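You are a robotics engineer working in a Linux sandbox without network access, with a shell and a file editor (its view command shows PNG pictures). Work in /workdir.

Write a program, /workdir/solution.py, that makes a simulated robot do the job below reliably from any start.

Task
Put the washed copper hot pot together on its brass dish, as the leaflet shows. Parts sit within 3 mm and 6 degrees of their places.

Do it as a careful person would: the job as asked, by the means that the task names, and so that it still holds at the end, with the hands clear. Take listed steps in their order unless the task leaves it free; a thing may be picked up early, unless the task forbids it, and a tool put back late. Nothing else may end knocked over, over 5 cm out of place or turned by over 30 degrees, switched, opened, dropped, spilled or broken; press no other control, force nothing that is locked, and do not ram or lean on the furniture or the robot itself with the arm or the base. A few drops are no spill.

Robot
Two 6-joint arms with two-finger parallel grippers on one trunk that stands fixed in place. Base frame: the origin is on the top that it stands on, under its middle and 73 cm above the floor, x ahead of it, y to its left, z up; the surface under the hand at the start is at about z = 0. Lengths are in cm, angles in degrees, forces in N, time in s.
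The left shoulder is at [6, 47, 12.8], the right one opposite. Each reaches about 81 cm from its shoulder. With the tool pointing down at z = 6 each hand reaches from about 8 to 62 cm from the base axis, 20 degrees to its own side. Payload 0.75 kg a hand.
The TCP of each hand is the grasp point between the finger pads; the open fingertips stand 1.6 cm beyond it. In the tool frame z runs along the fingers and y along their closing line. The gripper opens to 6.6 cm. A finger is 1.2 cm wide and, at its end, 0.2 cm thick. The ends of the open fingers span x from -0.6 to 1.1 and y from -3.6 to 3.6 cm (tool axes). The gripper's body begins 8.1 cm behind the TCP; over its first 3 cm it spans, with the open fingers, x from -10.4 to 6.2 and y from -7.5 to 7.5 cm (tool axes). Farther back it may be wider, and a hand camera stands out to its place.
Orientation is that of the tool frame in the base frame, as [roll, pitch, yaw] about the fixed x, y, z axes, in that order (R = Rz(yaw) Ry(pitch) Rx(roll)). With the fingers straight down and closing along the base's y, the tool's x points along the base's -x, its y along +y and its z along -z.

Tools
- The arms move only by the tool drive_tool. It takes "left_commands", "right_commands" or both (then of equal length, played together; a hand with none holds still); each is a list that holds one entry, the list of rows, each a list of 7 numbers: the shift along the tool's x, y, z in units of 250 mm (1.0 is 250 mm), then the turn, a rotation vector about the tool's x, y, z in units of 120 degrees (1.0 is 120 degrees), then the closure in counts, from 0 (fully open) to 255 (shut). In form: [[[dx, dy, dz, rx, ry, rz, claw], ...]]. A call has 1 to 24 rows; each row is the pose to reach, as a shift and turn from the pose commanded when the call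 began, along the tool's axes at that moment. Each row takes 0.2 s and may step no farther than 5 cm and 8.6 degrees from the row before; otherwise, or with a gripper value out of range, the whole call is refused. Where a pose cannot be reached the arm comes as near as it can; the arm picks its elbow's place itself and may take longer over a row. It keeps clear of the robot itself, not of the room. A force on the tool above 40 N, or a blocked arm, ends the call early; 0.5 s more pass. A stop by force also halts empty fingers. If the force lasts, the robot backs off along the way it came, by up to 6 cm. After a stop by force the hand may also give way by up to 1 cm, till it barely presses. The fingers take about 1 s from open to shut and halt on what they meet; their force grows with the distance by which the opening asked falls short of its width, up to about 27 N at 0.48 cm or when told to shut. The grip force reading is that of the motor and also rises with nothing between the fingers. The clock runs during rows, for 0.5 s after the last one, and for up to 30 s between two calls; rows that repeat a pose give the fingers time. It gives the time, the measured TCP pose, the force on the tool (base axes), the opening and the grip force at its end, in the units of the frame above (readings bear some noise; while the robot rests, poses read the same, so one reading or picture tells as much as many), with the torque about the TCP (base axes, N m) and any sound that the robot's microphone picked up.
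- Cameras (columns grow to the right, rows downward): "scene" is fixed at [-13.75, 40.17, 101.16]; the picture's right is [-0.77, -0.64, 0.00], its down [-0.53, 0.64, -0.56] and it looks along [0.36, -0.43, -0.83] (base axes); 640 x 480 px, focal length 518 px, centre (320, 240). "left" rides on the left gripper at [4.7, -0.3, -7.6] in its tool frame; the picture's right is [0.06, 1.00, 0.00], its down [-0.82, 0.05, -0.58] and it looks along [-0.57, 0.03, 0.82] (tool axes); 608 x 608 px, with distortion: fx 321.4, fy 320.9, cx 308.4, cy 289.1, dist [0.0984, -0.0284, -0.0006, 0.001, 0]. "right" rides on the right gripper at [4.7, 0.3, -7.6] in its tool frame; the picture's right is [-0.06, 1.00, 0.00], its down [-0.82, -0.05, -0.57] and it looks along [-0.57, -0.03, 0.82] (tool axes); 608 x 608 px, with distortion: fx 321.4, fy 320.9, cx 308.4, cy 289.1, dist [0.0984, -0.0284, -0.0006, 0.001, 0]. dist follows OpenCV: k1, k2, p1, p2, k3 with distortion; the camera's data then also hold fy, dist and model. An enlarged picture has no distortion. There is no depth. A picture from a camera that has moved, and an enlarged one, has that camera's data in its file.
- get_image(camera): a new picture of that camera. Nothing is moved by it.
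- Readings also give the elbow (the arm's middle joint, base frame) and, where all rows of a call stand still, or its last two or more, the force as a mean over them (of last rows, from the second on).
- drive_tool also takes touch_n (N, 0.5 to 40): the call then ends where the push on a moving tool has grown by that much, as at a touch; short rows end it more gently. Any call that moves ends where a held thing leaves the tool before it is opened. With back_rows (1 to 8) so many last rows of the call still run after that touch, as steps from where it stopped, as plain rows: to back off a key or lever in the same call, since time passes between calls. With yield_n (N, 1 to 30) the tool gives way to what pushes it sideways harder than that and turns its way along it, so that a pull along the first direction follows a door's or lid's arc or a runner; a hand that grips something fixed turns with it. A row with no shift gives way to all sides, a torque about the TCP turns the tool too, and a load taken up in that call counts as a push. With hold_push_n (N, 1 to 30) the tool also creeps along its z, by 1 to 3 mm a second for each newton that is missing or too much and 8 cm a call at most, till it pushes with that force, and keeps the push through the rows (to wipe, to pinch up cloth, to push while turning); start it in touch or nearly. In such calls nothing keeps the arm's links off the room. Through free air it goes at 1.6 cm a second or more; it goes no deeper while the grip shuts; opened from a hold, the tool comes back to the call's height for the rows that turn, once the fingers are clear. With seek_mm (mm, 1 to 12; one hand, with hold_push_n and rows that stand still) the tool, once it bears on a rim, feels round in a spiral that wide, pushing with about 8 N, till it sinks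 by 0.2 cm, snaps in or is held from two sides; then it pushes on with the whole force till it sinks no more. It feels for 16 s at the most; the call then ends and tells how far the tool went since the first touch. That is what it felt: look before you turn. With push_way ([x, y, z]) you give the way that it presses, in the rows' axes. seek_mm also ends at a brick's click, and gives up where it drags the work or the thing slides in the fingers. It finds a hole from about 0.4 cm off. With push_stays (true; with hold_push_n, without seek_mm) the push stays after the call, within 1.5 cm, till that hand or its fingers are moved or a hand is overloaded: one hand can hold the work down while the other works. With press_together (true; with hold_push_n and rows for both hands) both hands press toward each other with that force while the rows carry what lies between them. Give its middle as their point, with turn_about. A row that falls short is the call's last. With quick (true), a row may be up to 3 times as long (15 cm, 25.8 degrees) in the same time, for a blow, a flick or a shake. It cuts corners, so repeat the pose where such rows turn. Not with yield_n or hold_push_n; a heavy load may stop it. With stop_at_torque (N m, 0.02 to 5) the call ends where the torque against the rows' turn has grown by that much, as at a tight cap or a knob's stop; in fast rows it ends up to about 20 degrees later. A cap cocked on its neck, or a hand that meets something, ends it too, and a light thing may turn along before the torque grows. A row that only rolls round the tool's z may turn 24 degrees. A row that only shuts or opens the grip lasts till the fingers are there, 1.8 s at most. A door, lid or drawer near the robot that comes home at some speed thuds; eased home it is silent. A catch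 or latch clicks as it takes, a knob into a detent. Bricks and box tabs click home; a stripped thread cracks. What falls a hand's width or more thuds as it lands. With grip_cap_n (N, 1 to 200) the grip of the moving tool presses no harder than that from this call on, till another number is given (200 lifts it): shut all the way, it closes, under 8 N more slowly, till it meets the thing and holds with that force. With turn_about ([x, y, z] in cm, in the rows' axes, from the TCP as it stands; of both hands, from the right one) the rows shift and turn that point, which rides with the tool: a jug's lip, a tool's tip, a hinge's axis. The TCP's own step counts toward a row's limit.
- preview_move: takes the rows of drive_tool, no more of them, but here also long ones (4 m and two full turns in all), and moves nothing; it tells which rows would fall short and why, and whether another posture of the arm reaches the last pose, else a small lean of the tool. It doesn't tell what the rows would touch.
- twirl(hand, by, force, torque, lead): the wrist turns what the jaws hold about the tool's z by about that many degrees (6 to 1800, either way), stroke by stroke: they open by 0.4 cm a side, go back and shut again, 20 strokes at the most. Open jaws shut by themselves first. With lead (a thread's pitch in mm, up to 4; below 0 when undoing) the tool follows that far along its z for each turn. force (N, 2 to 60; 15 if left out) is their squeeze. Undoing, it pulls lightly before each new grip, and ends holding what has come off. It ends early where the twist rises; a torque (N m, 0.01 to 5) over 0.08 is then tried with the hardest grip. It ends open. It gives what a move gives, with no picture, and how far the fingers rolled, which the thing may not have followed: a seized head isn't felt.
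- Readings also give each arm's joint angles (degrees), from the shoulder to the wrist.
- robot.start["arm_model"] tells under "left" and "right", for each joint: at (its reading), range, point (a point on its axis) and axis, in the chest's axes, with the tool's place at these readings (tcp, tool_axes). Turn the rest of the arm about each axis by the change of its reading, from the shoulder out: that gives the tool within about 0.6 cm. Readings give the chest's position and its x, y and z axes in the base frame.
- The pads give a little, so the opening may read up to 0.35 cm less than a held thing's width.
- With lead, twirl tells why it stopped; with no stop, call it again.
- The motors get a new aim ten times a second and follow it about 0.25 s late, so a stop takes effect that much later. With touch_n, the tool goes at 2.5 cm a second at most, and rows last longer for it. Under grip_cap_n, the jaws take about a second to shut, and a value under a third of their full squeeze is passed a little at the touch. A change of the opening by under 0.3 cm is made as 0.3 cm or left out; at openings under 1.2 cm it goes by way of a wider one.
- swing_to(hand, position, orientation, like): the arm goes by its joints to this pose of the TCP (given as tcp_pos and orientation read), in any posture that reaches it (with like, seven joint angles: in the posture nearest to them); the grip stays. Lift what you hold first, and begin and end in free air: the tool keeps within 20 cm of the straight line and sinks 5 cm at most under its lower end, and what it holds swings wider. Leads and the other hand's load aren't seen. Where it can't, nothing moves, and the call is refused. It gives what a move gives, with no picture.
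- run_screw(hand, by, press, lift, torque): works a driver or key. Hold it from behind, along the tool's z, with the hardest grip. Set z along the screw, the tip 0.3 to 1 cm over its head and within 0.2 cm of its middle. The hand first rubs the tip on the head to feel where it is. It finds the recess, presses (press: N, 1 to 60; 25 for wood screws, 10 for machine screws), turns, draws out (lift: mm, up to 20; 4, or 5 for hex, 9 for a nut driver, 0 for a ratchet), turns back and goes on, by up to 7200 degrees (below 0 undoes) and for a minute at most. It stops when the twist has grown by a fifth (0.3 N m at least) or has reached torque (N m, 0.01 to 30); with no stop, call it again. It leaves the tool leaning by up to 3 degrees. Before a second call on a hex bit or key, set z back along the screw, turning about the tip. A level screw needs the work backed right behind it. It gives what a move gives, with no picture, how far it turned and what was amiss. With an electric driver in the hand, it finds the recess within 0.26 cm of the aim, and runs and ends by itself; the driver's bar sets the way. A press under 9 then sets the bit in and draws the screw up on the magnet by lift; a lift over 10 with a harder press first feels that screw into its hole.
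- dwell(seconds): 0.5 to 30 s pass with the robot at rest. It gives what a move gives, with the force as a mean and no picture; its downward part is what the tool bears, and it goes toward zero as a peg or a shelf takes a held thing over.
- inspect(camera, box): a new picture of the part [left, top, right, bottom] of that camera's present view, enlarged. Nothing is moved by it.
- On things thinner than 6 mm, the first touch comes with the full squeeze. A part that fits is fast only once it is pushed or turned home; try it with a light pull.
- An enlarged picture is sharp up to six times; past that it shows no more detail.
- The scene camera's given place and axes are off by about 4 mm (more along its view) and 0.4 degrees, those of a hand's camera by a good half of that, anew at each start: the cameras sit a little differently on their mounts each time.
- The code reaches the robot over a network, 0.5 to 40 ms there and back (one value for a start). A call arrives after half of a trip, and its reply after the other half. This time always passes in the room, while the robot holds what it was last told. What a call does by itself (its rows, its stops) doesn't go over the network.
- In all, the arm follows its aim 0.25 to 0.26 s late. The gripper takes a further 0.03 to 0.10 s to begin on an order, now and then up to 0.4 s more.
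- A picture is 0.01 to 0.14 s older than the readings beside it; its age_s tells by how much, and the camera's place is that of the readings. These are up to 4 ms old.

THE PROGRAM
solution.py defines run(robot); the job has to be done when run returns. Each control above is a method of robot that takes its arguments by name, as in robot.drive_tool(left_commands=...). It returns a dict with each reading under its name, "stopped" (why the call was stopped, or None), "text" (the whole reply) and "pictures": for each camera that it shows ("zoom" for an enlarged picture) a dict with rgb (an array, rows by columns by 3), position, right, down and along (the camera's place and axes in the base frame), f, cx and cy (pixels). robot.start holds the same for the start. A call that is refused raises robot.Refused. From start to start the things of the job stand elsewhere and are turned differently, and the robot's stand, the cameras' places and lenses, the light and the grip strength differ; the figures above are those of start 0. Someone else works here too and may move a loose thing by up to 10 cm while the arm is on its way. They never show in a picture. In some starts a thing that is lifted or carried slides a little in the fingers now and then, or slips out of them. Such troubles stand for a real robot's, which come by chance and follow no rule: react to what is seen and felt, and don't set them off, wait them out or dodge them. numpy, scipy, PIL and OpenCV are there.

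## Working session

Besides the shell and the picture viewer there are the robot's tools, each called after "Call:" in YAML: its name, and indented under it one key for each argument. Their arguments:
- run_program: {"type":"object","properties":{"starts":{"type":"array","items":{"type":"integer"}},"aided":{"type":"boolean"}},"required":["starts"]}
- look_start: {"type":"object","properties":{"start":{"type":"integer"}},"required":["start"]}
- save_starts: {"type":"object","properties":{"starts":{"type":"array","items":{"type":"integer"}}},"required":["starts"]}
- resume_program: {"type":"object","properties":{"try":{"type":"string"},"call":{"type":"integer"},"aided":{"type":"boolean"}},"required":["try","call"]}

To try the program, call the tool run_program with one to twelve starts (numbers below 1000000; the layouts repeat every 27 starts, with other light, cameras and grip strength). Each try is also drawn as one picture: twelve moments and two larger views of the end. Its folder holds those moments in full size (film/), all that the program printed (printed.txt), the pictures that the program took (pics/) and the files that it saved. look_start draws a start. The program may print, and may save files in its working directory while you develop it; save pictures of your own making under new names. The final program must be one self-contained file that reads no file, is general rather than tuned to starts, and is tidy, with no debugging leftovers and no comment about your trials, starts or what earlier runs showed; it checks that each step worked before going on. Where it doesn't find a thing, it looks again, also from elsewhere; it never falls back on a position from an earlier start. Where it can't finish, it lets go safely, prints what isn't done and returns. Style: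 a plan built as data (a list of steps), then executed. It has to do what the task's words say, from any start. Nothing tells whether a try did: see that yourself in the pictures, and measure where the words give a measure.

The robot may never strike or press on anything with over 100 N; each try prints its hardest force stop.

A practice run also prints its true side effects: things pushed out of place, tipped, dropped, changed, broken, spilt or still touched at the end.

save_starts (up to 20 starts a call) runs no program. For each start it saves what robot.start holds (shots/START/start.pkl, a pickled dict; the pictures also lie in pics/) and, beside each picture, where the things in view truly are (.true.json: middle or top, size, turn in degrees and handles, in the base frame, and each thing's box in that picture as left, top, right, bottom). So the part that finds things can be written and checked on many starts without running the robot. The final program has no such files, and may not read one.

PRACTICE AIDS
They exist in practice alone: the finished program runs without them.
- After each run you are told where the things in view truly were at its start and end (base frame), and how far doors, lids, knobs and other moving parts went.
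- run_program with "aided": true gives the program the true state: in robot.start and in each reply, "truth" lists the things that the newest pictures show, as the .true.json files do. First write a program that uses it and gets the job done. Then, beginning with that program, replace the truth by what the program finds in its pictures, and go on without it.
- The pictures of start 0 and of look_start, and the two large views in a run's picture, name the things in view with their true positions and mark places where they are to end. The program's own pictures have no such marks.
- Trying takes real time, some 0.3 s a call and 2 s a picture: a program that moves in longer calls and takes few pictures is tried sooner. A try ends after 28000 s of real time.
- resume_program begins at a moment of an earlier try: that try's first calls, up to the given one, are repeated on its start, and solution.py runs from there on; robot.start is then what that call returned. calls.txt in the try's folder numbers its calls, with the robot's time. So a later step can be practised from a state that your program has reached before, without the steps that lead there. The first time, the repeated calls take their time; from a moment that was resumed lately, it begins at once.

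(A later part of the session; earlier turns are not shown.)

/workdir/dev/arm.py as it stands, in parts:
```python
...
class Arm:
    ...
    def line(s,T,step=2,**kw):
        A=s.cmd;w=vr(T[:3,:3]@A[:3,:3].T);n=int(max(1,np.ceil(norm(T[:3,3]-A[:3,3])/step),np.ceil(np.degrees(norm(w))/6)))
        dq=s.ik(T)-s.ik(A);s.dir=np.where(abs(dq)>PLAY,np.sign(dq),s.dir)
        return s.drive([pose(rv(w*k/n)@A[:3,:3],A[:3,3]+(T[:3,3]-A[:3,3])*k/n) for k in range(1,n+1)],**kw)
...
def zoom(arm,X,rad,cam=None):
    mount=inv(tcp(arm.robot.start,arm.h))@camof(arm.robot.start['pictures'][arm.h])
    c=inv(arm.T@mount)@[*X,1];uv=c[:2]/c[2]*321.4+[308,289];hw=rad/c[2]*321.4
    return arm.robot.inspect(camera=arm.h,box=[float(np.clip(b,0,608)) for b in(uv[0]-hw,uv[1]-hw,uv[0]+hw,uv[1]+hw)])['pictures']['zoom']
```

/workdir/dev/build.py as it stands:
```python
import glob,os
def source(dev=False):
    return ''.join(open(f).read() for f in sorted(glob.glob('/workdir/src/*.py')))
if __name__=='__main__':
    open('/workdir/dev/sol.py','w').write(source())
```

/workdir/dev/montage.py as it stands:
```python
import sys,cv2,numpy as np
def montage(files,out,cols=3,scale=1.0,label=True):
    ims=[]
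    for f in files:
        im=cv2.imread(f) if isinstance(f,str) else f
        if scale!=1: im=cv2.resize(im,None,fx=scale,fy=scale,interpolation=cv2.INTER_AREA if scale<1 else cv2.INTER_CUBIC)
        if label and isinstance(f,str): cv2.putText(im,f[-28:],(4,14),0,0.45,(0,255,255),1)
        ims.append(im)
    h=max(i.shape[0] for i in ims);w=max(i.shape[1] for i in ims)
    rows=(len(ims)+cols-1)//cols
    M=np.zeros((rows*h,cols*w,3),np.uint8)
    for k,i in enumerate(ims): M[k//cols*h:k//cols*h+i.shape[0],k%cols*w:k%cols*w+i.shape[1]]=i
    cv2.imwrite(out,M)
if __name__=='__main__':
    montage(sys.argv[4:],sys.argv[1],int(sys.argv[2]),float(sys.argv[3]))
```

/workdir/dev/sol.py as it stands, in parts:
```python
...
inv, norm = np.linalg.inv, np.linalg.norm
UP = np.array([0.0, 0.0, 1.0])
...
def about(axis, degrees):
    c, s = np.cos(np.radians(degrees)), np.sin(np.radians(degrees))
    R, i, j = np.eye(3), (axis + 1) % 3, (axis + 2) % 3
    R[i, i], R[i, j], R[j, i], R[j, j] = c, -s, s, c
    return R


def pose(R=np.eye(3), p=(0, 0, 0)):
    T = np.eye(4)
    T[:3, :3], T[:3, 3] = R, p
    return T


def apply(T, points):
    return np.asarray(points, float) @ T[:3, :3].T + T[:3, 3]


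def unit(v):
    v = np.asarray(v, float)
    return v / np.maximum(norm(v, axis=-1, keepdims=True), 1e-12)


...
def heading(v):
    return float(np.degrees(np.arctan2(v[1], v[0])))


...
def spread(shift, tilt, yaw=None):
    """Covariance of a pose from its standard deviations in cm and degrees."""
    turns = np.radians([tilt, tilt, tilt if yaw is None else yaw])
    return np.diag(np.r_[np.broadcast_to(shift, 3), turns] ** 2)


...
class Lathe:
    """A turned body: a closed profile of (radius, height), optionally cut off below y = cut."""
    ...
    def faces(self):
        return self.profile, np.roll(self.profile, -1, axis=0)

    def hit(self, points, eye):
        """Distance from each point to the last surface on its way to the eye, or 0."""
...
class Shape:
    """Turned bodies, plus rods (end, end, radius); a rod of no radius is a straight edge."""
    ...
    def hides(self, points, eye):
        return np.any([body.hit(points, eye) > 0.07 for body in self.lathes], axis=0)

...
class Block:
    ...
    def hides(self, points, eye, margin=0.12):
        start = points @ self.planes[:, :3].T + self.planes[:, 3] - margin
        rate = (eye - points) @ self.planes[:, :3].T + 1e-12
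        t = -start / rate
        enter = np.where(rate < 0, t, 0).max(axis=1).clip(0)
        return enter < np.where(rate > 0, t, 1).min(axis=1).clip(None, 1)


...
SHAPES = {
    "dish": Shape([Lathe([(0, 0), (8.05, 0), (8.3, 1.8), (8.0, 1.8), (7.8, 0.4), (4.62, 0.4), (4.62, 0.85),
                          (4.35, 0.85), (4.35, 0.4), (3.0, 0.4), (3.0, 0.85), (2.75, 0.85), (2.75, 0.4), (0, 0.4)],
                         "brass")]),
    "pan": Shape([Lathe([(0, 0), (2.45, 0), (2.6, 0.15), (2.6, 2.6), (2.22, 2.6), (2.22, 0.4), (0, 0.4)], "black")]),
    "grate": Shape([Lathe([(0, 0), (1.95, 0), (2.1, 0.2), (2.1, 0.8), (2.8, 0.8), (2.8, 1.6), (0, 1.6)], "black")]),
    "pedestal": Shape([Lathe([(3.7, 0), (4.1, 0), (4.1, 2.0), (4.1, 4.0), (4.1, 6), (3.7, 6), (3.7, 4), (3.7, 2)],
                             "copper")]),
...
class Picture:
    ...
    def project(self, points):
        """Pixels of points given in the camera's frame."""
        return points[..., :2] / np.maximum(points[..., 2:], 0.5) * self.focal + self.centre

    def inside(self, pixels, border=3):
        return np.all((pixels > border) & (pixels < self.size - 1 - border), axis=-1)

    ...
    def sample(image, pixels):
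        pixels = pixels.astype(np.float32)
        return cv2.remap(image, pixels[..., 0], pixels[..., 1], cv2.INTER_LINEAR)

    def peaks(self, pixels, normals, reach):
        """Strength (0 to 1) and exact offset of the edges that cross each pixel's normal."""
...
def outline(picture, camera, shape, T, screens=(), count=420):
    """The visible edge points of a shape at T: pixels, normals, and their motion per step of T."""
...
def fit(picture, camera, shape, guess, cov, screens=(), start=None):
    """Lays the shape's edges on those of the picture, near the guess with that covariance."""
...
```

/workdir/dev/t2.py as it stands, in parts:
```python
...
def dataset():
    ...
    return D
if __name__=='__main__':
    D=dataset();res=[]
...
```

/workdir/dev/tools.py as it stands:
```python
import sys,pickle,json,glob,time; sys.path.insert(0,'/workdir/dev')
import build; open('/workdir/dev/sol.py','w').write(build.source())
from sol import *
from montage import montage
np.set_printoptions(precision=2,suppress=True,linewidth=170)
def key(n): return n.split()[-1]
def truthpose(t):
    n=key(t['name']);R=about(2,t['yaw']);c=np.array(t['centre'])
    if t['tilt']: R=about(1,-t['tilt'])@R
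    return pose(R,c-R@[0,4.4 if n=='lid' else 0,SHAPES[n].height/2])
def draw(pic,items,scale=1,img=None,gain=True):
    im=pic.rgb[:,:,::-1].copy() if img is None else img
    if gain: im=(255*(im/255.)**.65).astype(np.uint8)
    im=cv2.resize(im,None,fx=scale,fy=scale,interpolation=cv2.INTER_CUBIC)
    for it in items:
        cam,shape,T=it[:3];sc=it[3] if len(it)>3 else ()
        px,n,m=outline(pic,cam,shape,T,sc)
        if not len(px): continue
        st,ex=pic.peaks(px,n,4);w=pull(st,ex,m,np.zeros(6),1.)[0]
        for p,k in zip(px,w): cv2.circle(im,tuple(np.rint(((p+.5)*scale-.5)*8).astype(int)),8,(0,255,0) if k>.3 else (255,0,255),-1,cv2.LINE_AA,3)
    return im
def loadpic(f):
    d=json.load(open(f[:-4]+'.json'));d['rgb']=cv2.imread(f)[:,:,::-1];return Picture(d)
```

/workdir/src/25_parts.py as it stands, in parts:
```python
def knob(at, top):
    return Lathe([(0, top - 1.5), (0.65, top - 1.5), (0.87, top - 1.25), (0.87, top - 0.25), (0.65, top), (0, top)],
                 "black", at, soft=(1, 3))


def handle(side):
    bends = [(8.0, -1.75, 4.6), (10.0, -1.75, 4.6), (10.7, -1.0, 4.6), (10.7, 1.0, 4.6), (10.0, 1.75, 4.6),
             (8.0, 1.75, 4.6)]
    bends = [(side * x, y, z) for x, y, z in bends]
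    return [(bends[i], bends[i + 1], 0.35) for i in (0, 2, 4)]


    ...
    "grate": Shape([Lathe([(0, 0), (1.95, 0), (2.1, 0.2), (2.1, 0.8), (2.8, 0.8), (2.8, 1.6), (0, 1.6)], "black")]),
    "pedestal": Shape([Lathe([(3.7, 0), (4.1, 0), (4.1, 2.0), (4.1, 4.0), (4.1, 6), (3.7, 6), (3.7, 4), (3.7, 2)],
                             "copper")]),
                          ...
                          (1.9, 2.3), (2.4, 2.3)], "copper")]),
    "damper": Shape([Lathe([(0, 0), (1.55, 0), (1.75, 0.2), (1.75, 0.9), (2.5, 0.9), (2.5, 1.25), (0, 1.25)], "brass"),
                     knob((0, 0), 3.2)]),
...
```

View /workdir/dev/m1.png

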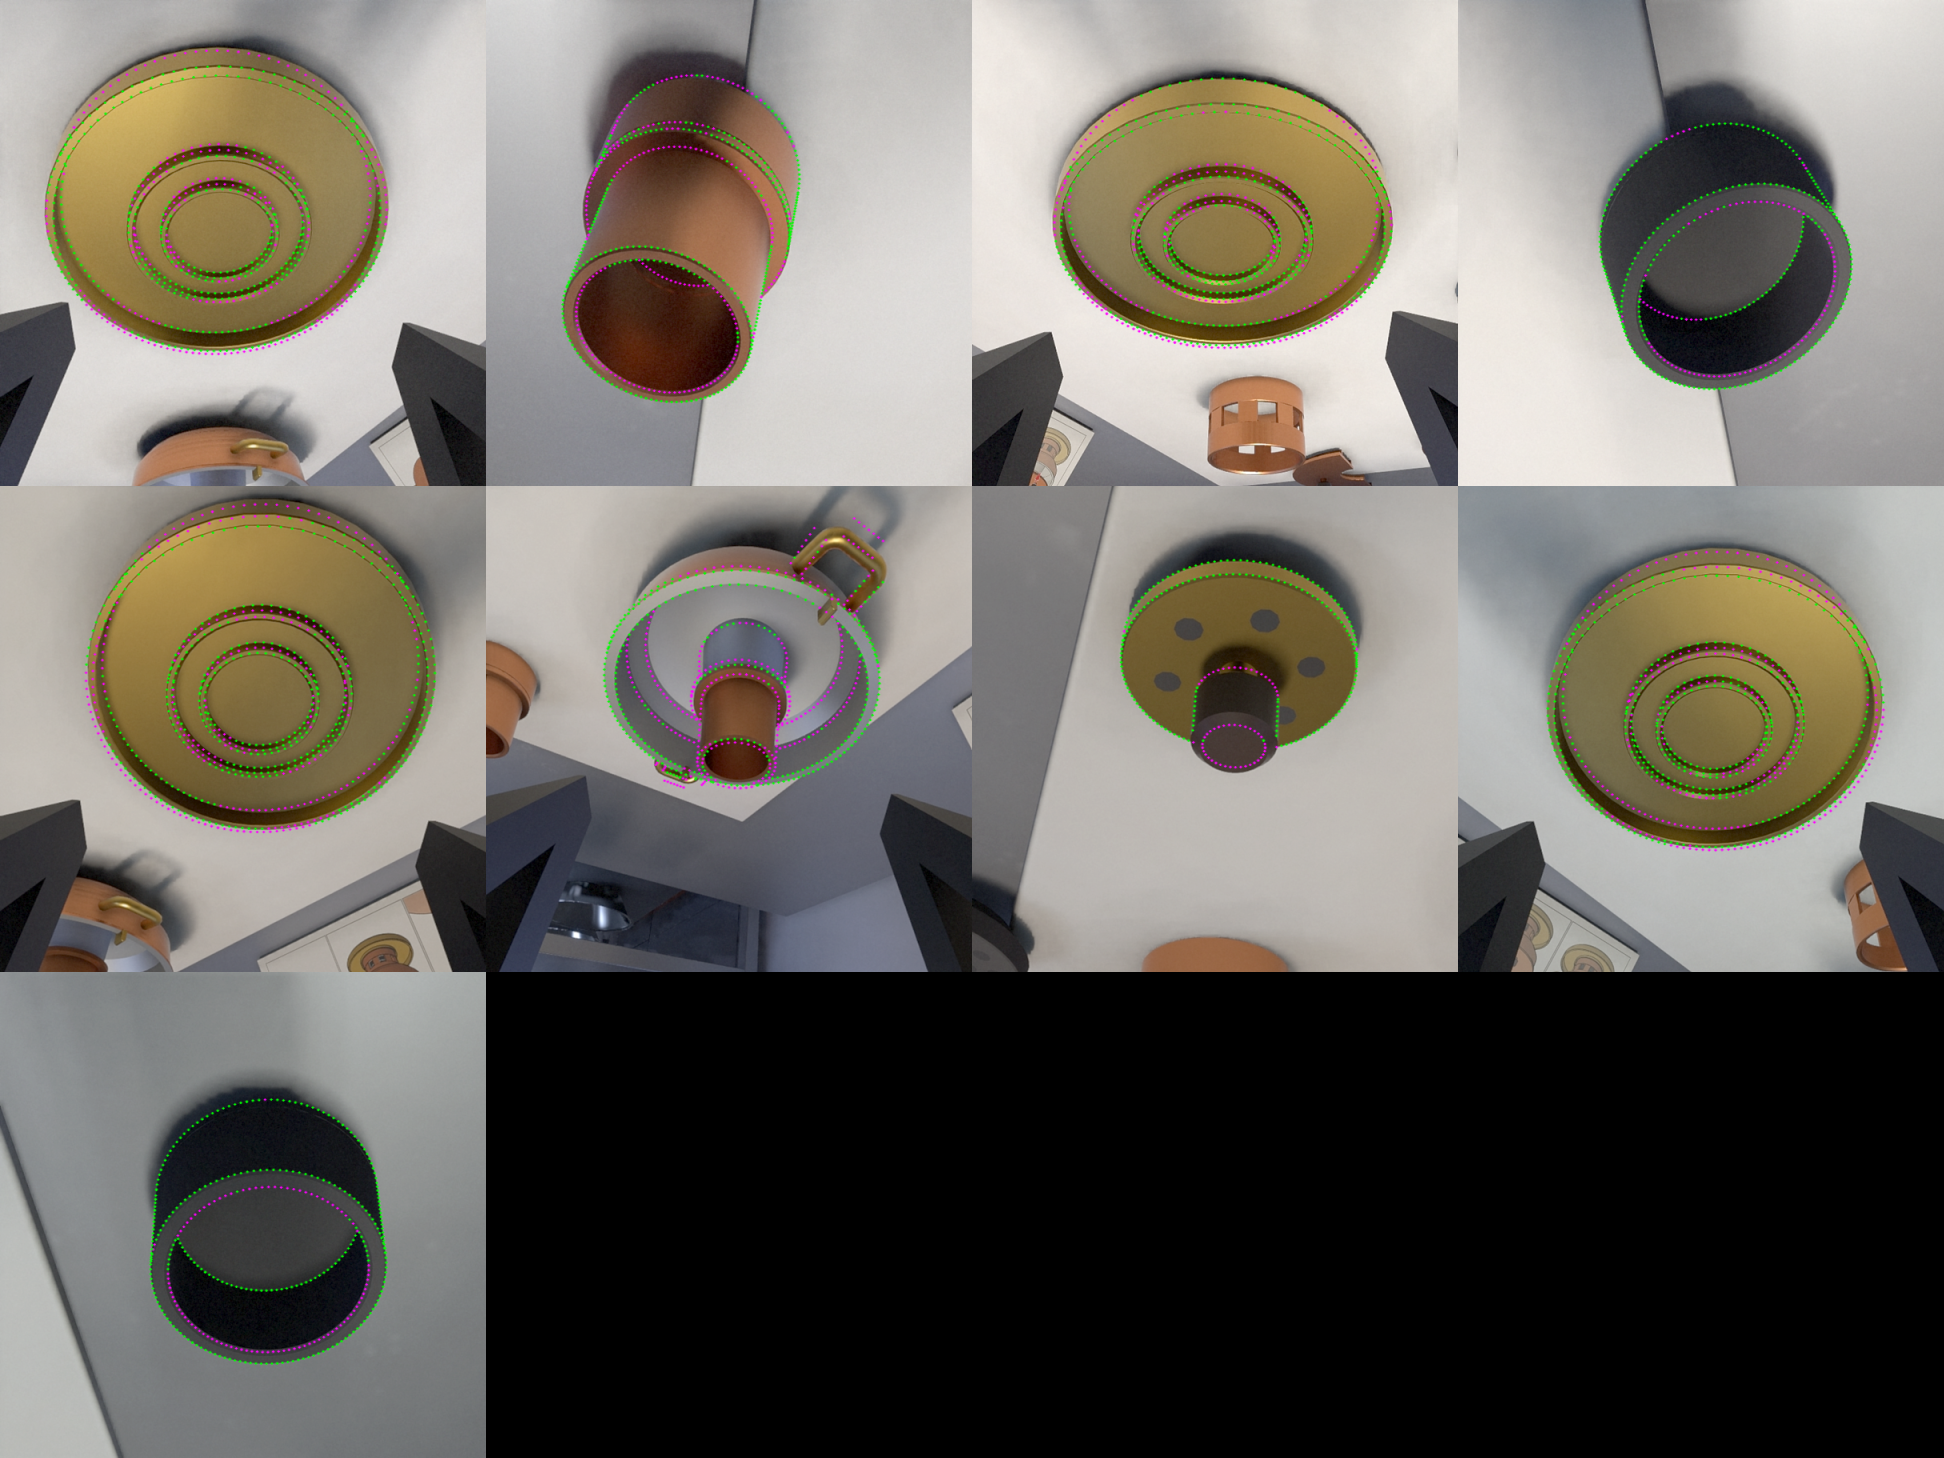

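```bash
cd /workdir; cat > dev/calib.py <<'E'
from tools import *
import sol
from t2 import dataset
import os
def held():
    D=[]
    for run,names,P,ln in(('007',['pan']*3+['grate']*3,[30,-8,25],15),('008',['pedestal']*3,[30,-12,29],18),('009',['pot']*3+['pipe']*3+['damper']*3+['lid']*3,[30,-12,29],0)):
        for f,n in zip(sorted(glob.glob(f'runs/{run}_start0/pics/*zoom.png')),names):
            pic=loadpic(f);p=np.array(P,float)
            if n=='lid':p[1]*=-1
            dz=dict(pan=2.3,grate=2.,pedestal=5.5,pot=9,pipe=5.8,damper=3,lid=2.9)[n]
            az=heading(p-[6,47*np.sign(p[1]),0]);R=about(2,az)@about(1,-15 if run=='007' else 0);c=p-R[:,2]*dz
            if n=='pedestal': c+=3.9*R[:,1]
            if n=='pot': R=about(2,1+az-heading([30.6,-3.9]))
            if n=='lid': R=about(2,-163+az-heading([14.6-1,-24.6-.9]));c-=R[:,1]*5.2
            D.append([n,pic,pose(R,c),spread(1.,4,6),'held'])
    return D
def load():
    if os.path.exists('dev/cal.pkl'): P=pickle.load(open('dev/cal.pkl','rb'))
    else: P=None
    D=dataset()+held()
    for i,d in enumerate(D):
        d[:]=d[:5]+[P[i] if P else None]
    return D
def refit(D,names,fresh=False):
    for d in D:
        n,pic,T,cov,tag,prev=d[:6]
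        if n not in names: continue
        c=[]
        if fresh or prev is None:
            f=fit(pic,pic.pose,SHAPES[n],T,cov);c.append(fit(pic,pic.pose,SHAPES[n],f.T,cov*.1))
        if prev is not None: c.append(fit(pic,pic.pose,SHAPES[n],prev[0],cov*.1))
        f=max(c,key=lambda f:f.support);d[5]=(f.T,f.support)
def good(D,n):
    S=[d for d in D if d[0]==n];m=np.median([d[5][1] for d in S])
    return [d for d in S if d[5][1]>(.55 if d[4]=='held' else .8)*m]
def accum(D,n,body=0,res=.02):
    sh=SHAPES[n];L=sh.lathes[body];rs=np.arange(max(0.3,L.profile[:,0].min()-.5),L.profile[:,0].max()+.4,res);zs=np.arange(L.profile[:,1].min()-.4,L.profile[:,1].max()+.4,res)
    A=np.zeros((len(zs),len(rs)));W=A.copy();Rr,Z=np.meshgrid(rs,zs)
    for d in good(D,n):
        pic=d[1];V=inv(pic.pose)@d[5][0];eye=inv(V)[:3,3];pxcm=pic.focal[0]/V[2,3]
        if pxcm<19: continue
        for phi in np.linspace(0,2*np.pi,24,endpoint=False)+np.random.rand():
            if L.cut>0 and np.sin(phi)<.15: continue
            X=np.stack([Rr*np.cos(phi),Rr*np.sin(phi),Z],-1)+L.at
            sub=X[::8,::8];h=np.max([b.hit(sub.reshape(-1,3),eye) for b in sh.lathes],axis=0).reshape(sub.shape[:2])
            vis=cv2.resize((h<.45).astype(np.float32),X.shape[1::-1])
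            px=pic.project(apply(V,X));w=unit(pic.project(apply(V,X+.01*np.array([-np.sin(phi),np.cos(phi),0])))-px);nn=w[...,::-1]*[1,-1]
            g=lambda p:norm(pic.sample(pic.dx,p)*nn[...,:1]+pic.sample(pic.dy,p)*nn[...,1:],axis=2)
            g0=g(px);ridge=np.maximum(g0-np.maximum(g(px+1.5*nn),g(px-1.5*nn)),0)
            k=(3 if d[4]=='held' else 1)*vis
            A+=k*ridge/(.3*g0+.6);W+=k
    I=A/(W+.25*W.max());I=(I/I.max())
    sc=min(900/len(rs),900/len(zs),4);im=cv2.applyColorMap(cv2.resize((I*255).astype(np.uint8),None,fx=sc,fy=sc),cv2.COLORMAP_INFERNO)
    P=lambda r,z:(int(((r-rs[0])/res+.5)*sc),int(((z-zs[0])/res+.5)*sc))
    for a,b in zip(*L.faces()): cv2.line(im,P(*a),P(*b),(0,200,0),1)
    im=im[::-1].copy()
    for r in np.arange(np.ceil(rs[0]*2)/2,rs[-1],.5): cv2.putText(im,f'{r:g}',(P(r,0)[0]-8,im.shape[0]-8),0,.35,(255,255,255),1);cv2.line(im,(P(r,0)[0],im.shape[0]-5),(P(r,0)[0],im.shape[0]),(255,255,255))
    for z in np.arange(0,zs[-1],.5): y=im.shape[0]-1-P(0,z)[1];cv2.putText(im,f'{z:g}',(6,y+4),0,.35,(255,255,255),1);cv2.line(im,(0,y),(5,y),(255,255,255))
    return im
def tune(D,n,body=0,fixed=(),span=.25):
    """per-vertex search of (r,z)"""
    sh=SHAPES[n];L=sh.lathes[body];out=[]
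    for i in L.creases:
        r,z=L.profile[i];g=np.arange(-span,span+1e-6,.01);dr,dz=[x.ravel() for x in np.meshgrid(g,g)];S=np.zeros(len(dr));N=0
        for d in good(D,n):
            pic=d[1];V=inv(pic.pose)@d[5][0];eye=inv(V)[:3,3];pxcm=pic.focal[0]/V[2,3]
            if pxcm<17: continue
            phi=np.linspace(0,2*np.pi,40,endpoint=False);rad=np.c_[np.cos(phi),np.sin(phi),0*phi];X=rad*r+[0,0,z]
            k=(X[:,1]>L.cut);X=X+L.at;k&=~sh.hides(X,eye);px=pic.project(apply(V,X));k&=pic.inside(px)
            if not k.any(): continue
            X,rad,px=X[k],rad[k],px[k];pr=lambda v:(pic.project(apply(V,X+.01*v))-px)/.01
            nn=unit(pr(np.cross(UP,rad)))[:,::-1]*[1,-1];jr=(pr(rad)*nn).sum(1);jz=(pr(UP)*nn).sum(1)
            st,ex=pic.peaks(px,nn,25);t=np.arange(-25,25.01,.1);F=(st[:,:,None]*np.exp(-.5*((ex[:,:,None]-t)/.8)**2)).max(1)
            at=np.rint((np.outer(dr,jr)+np.outer(dz,jz)+25)*10).clip(0,500).astype(int)
            w=2 if d[4]=='held' else 1
            S+=w*F[np.arange(len(X)),at].sum(1);N+=w*len(X)
        if N<30: out.append((i,r,z,0,N));continue
        S=S/N*np.exp(-.5*(dr**2+dz**2)/(span*1.1)**2);b=S.argmax();out.append((i,r+dr[b],z+dz[b],S[b],N))
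    return out
if __name__=='__main__':
    names=sys.argv[2].split(',');D=load();refit(D,list(SHAPES) if D[0][5] is None else names,True)
    if sys.argv[1]=='tune':
        for n in names:
            for it in range(4):
                o=tune(D,n,span=.2 if it<2 else .08)
                for i,r,z,s,N in o: SHAPES[n].lathes[0].profile[i]=r,z
                refit(D,[n])
            print(n,np.mean([d[5][1] for d in good(D,n)]).round(3),' '.join(f'{i}:({r:.2f},{z:.2f}){s:.2f}/{N}' for i,r,z,s,N in o))
    pickle.dump([d[5] for d in D],open('dev/cal.pkl','wb'))
    ims=[accum(D,n) for n in names]
    H=max(i.shape[0] for i in ims);cv2.imwrite('dev/m1.png',np.hstack([np.pad(i,((0,H-i.shape[0]),(0,6),(0,0))) for i in ims]))
    for n in names: print(n,' '.join(f'{d[5][1]:.2f}' for d in D if d[0]==n and d[4]=='held'))
E
time python3 dev/calib.py tune dish,pan,grate,damper
```

```text
dish 0.64 1:(8.03,-0.03)0.26/151 2:(8.34,1.72)0.78/808 3:(7.99,1.73)0.54/811 4:(7.97,0.54)0.73/611 5:(4.65,0.50)0.56/398 6:(4.56,1.01)0.51/918 7:(4.35,0.92)0.43/927 8:(4.37,0.42)0.59/587 9:(2.99,0.48)0.61/477 10:(2.92,0.93)0.51/949 11:(2.73,0.87)0.51/955 12:(2.76,0.43)0.60/492
pan 0.705 1:(2.47,0.01)0.68/187 2:(2.60,0.13)0.71/358 3:(2.60,2.60)0.73/716 4:(2.20,2.54)0.61/640 5:(2.21,0.42)0.65/252
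grate 0.753 1:(1.98,0.03)0.44/169 2:(2.13,0.19)0.49/116 3:(2.10,0.74)0.51/74 4:(2.80,0.80)0.57/333 5:(2.80,1.60)0.75/672
damper 0.654 1:(1.67,0.04)0.70/188 2:(1.81,0.20)0.73/115 3:(1.81,0.83)0.74/76 4:(2.50,0.90)0.68/259 5:(2.50,1.23)0.68/376
dish 
pan 0.62 0.64 0.45
grate 0.55 0.53 0.46
damper 0.69 0.63 0.49
real	0m38.981s
user	1m3.061s
sys	0m1.921s
```

View /workdir/dev/m1.png

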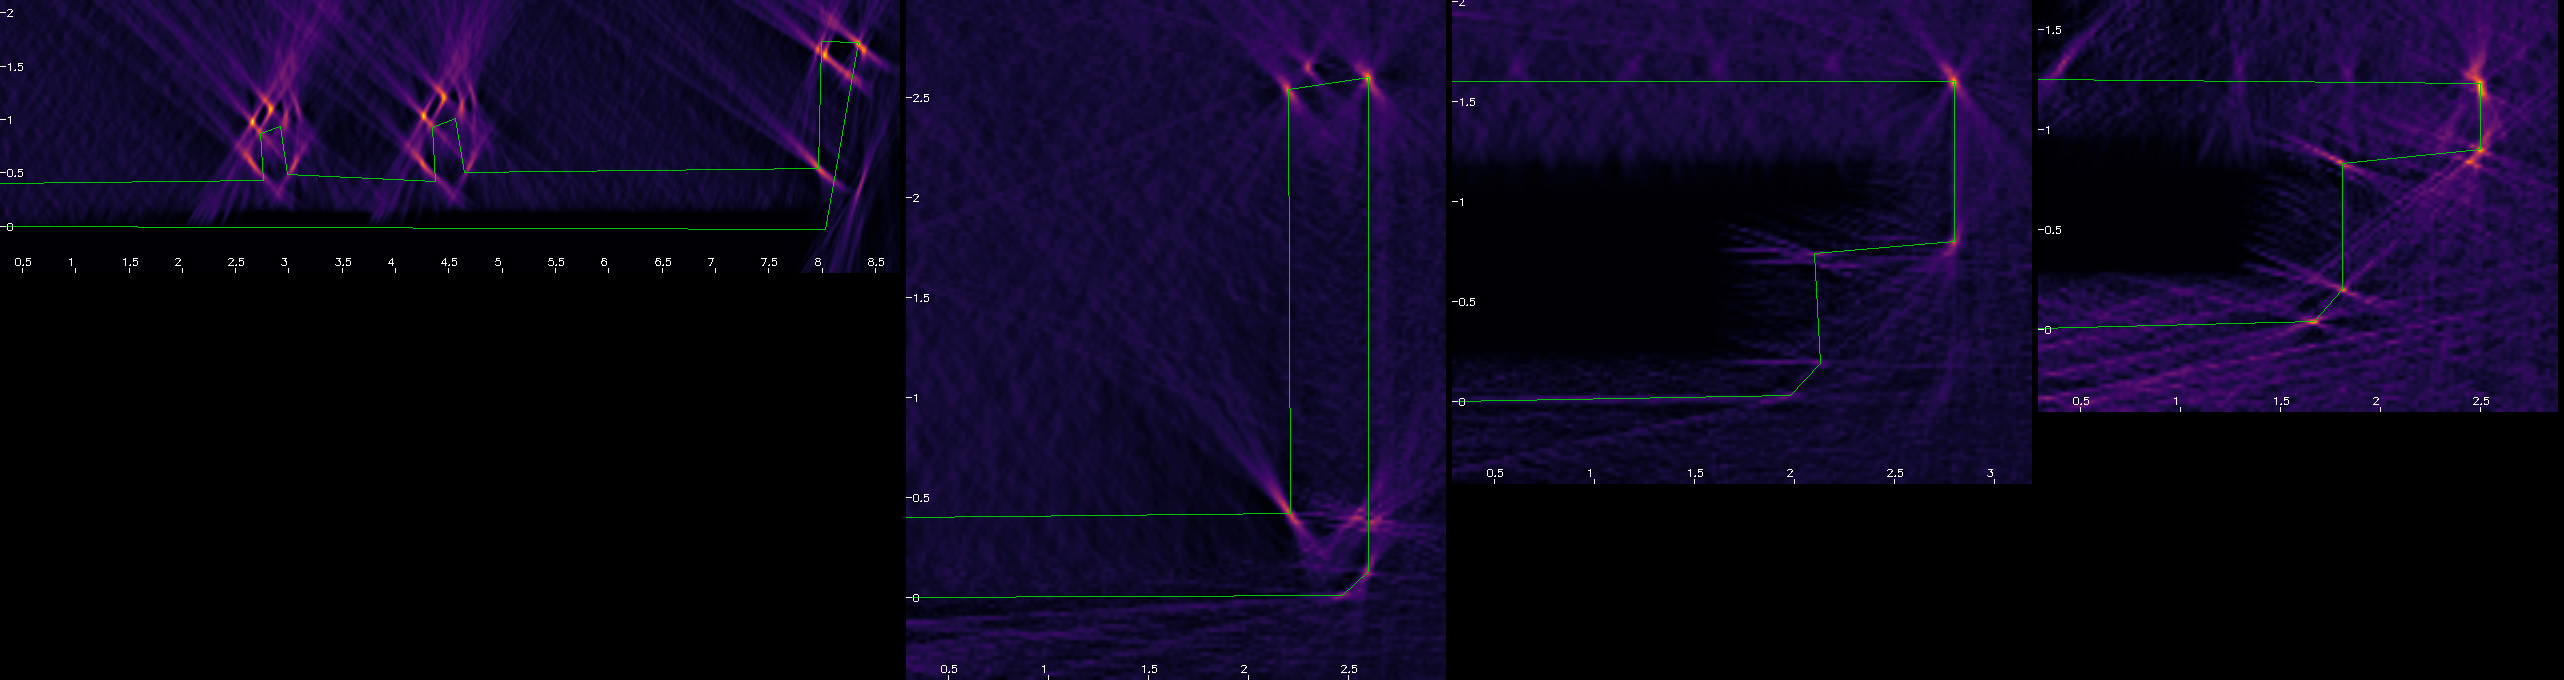

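```bash
cd /workdir; python3 - <<'E'
s=open('src/25_parts.py').read()
a=s.index('    "dish"');b=s.index('    "pedestal"')
s=s[:a]+'''    "dish": Shape([Lathe([(0, 0), (8.2, 0), (8.3, 0.1), (8.3, 1.8), (8.05, 1.8), (7.95, 1.7), (7.95, 0.6), (4.65, 0.6), (4.65, 1.25),
                          (4.42, 1.25), (4.3, 1.13), (4.3, 0.6), (3.03, 0.6), (3.03, 1.15), (2.83, 1.15), (2.72, 1.03), (2.72, 0.6), (0, 0.6)],
                         "brass")]),
    "pan": Shape([Lathe([(0, 0), (2.48, 0), (2.6, 0.12), (2.6, 2.6), (2.3, 2.6), (2.2, 2.5), (2.2, 0.4), (0, 0.4)], "black")]),
    "grate": Shape([Lathe([(0, 0), (1.95, 0), (2.1, 0.17), (2.1, 0.8), (2.8, 0.8), (2.8, 1.6), (0, 1.6)], "black")]),
'''+s[b:]
s=s.replace("(1.55, 0), (1.75, 0.2), (1.75, 0.9), (2.5, 0.9), (2.5, 1.25), (0, 1.25)","(1.65, 0), (1.8, 0.17), (1.8, 0.8), (2.5, 0.8), (2.5, 1.2), (0, 1.2)")
open('src/25_parts.py','w').write(s)
E
export OMP_NUM_THREADS=1; sed -i 's/sc=min(900\/len(rs),900\/len(zs),4)/sc=min(900\/len(rs),800\/len(zs),3)/' dev/calib.py; python3 dev/calib.py show dish,damper; cp dev/m1.png dev/m2.png; python3 dev/calib.py tune pedestal,pot,pipe;  cp dev/m1.png dev/m3.png; python3 dev/calib.py tune lid; python3 -c "
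import cv2,numpy as np
I=[cv2.imread(f'dev/m{i}.png') for i in (2,3,1)];W=max(i.shape[1] for i in I)
cv2.imwrite('dev/m1.png',np.vstack([np.pad(i,((0,6),(0,W-i.shape[1]),(0,0))) for i in I]))"
```

```text
dish 
damper 0.55 0.55 0.45
pedestal 0.56 0:(3.73,0.00)0.50/339 1:(4.11,0.03)0.55/342 2:(4.10,2.11)0.48/250 3:(4.11,4.01)0.34/259 4:(4.10,5.97)0.60/588 5:(3.85,6.02)0.55/520 6:(3.76,3.97)0.39/295 7:(3.80,2.06)0.42/237
pot 0.506 0:(3.14,-0.01)0.54/160 1:(3.65,-0.02)0.68/160 2:(3.63,0.75)0.74/72 3:(6.50,1.22)0.74/138 5:(8.10,5.23)0.48/32 6:(8.17,5.17)0.46/111 7:(8.35,5.49)0.48/221 8:(7.75,5.52)0.45/142 9:(7.37,3.04)0.52/69 10:(6.29,1.73)0.48/66 11:(2.92,1.66)0.21/71 12:(2.60,5.00)0.00/24 13:(2.87,5.23)0.00/25 14:(2.96,5.31)0.55/111 15:(2.30,5.50)0.23/76 16:(2.22,9.89)0.35/198 17:(1.93,9.88)0.26/160 18:(2.41,0.77)0.79/40 19:(3.21,0.74)0.65/42
pipe 0.641 0:(2.52,0.00)0.65/100 1:(2.64,0.00)0.48/248 2:(2.67,2.30)0.54/190 3:(2.71,2.65)0.64/279 4:(2.22,2.76)0.63/174 5:(2.22,6.61)0.63/398 6:(1.96,6.68)0.73/360 7:(1.95,2.46)0.41/62 8:(2.40,2.30)0.00/0
pedestal 0.48 0.58 0.46
pot 0.63 0.51 0.40
pipe 0.06 0.55 0.43
lid 0.651 0:(2.69,0.54)0.51/126 1:(3.30,0.70)0.00/12 2:(3.28,0.04)0.38/113 3:(3.65,-0.01)0.41/84 4:(3.46,0.61)0.45/64 5:(7.20,0.70)0.00/18 6:(7.34,0.08)0.66/77 7:(7.35,0.08)0.66/77 8:(7.59,0.74)0.36/56 9:(8.49,0.67)0.63/175 10:(8.50,1.00)0.81/402 11:(2.57,1.03)0.61/361
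lid 0.53 0.60 0.52
```

View /workdir/dev/m1.png

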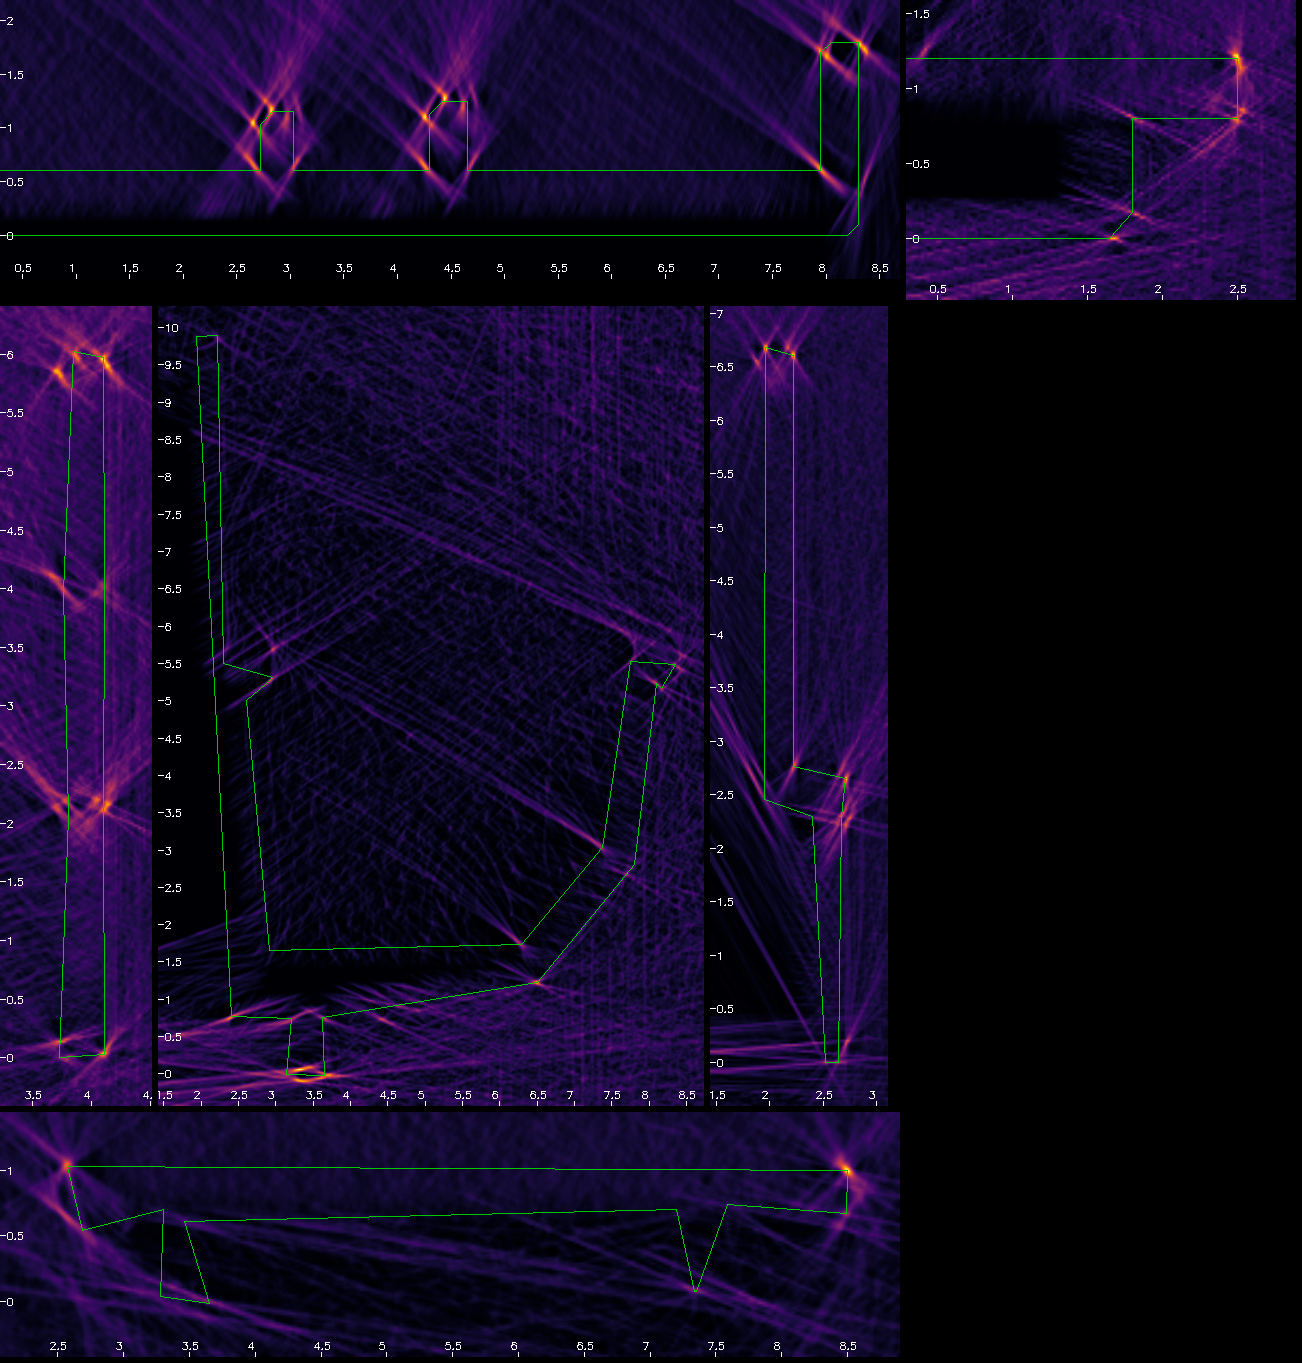

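```bash
cd /workdir; export OMP_NUM_THREADS=1; python3 - <<'E'
s=open('src/25_parts.py').read()
a=s.index('    "pedestal"');b=s.index('    "damper"')
s=s[:a]+'''    "pedestal": Shape([Lathe([(3.7, 0), (4.1, 0), (4.1, 2.1), (4.1, 4.0), (4.1, 6), (3.85, 6), (3.7, 5.85), (3.7, 4), (3.7, 2.1)],
                             "copper")]),
    "pot": Shape([Lathe([(3.15, 0), (3.6, 0), (3.6, 0.8), (4.4, 0.8), (6.5, 1.25), (7.8, 2.8), (8.15, 5.3), (8.35, 5.4), (8.35, 5.7),
                         (7.75, 5.7), (7.35, 3.1), (6.3, 1.8), (2.75, 1.4), (2.5, 5.3), (2.97, 5.3), (2.97, 5.7), (2.35, 5.7),
                         (2.22, 10), (1.93, 10), (2.4, 0.8), (3.15, 0.8)], "copper", soft=(3, 5, 6))],
                 handle(1) + handle(-1), 180),
    "lid": Shape([Lathe([(2.57, 0.65), (3.3, 0.65), (3.3, 0), (3.6, 0), (3.6, 0.65), (7.2, 0.65), (7.2, 0), (7.55, 0),
                         (7.55, 0.65), (8.5, 0.65), (8.5, 1.0), (2.57, 1.0)], "copper", cut=0.3), knob((0, 5.0), 3.0)],
                 [((s * 2.57, 0.3, z), (s * 8.5, 0.3, z), 0) for s in (-1, 1) for z in (0.65, 1.0)], 360),
    "pipe": Shape([Lathe([(2.4, 0), (2.65, 0), (2.65, 2.25), (2.65, 2.65), (2.2, 2.65), (2.2, 6.6), (1.95, 6.6), (1.88, 6.5),
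                          (1.88, 2.3), (2.4, 2.3)], "copper")]),
'''+s[b:]
s=s.replace("(8.0, -1.75, 4.6), (10.0, -1.75, 4.6), (10.7, -1.0, 4.6), (10.7, 1.0, 4.6), (10.0, 1.75, 4.6),\n             (8.0, 1.75, 4.6)","(8.2, -1.9, 4.4), (9.7, -1.65, 4.4), (10.35, -1.0, 4.4), (10.35, 1.0, 4.4), (9.7, 1.65, 4.4),\n             (8.2, 1.9, 4.4)")
open('src/25_parts.py','w').write(s)
E
sed -i 's/if pxcm<19: continue/if pxcm<13: continue/; s/if pxcm<17: continue/if pxcm<13: continue/' dev/calib.py
cat >> dev/calib.py <<'E'
    if len(sys.argv)>3:
        ims=[]
        for n in sys.argv[3].split(','):
            G=good(D,n);G.sort(key=lambda d:-d[1].focal[0]/(inv(d[1].pose)@d[5][0])[2,3])
            G=[d for d in G if d[4]=='held'][::2]+[d for d in G if d[4]!='held'][:2]
            for d in G:
                px=outline(d[1],d[1].pose,SHAPES[n],d[5][0])[0];lo=(px.min(0)-25).clip(0).astype(int);hi=(px.max(0)+25).astype(int);sc=490/(hi-lo).max()
                ims.append(draw(d[1],[(d[1].pose,SHAPES[n],d[5][0])],sc)[int(lo[1]*sc):int(hi[1]*sc),int(lo[0]*sc):int(hi[0]*sc)])
        montage(ims,'dev/m2.png',4)
E
python3 dev/calib.py tune pot,pipe,lid pot,lid
```

```text
pot 0.707 0:(3.15,0.01)0.58/160 1:(3.68,0.01)0.65/160 2:(3.62,0.78)0.74/74 4:(6.49,1.25)0.77/145 7:(8.36,5.49)0.50/201 8:(8.38,5.70)0.63/619 9:(7.77,5.71)0.83/556 10:(7.34,2.94)0.69/427 11:(6.29,1.65)0.83/418 12:(2.71,1.21)0.78/204 13:(2.50,5.30)0.00/0 14:(2.91,5.29)0.84/180 15:(2.95,5.71)0.77/416 16:(2.30,5.71)0.76/278 17:(2.21,9.87)0.65/678 18:(1.91,9.87)0.72/640 19:(2.41,0.79)0.64/157 20:(3.18,0.75)0.71/40
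pipe 0.684 0:(2.45,0.01)0.53/183 1:(2.67,0.01)0.51/333 2:(2.64,2.23)0.53/260 3:(2.66,2.68)0.62/406 4:(2.20,2.68)0.69/256 5:(2.20,6.57)0.73/638 6:(1.95,6.63)0.79/600 7:(1.95,6.63)0.79/600 8:(1.85,2.30)0.28/226 9:(2.40,2.30)0.00/0
lid 0.685 0:(2.61,0.59)0.65/206 1:(3.30,0.65)0.00/12 2:(3.38,0.04)0.34/46 3:(3.45,-0.03)0.47/100 4:(3.42,0.68)0.45/66 5:(7.20,0.65)0.00/18 6:(7.36,0.08)0.45/37 7:(7.47,0.03)0.46/76 8:(7.63,0.72)0.37/54 9:(8.50,0.65)0.64/227 10:(8.50,1.00)0.79/572 11:(2.56,1.00)0.68/553
pot 0.64 0.57 0.58
pipe 0.06 0.51 0.36
lid 0.51 0.54 0.51
```

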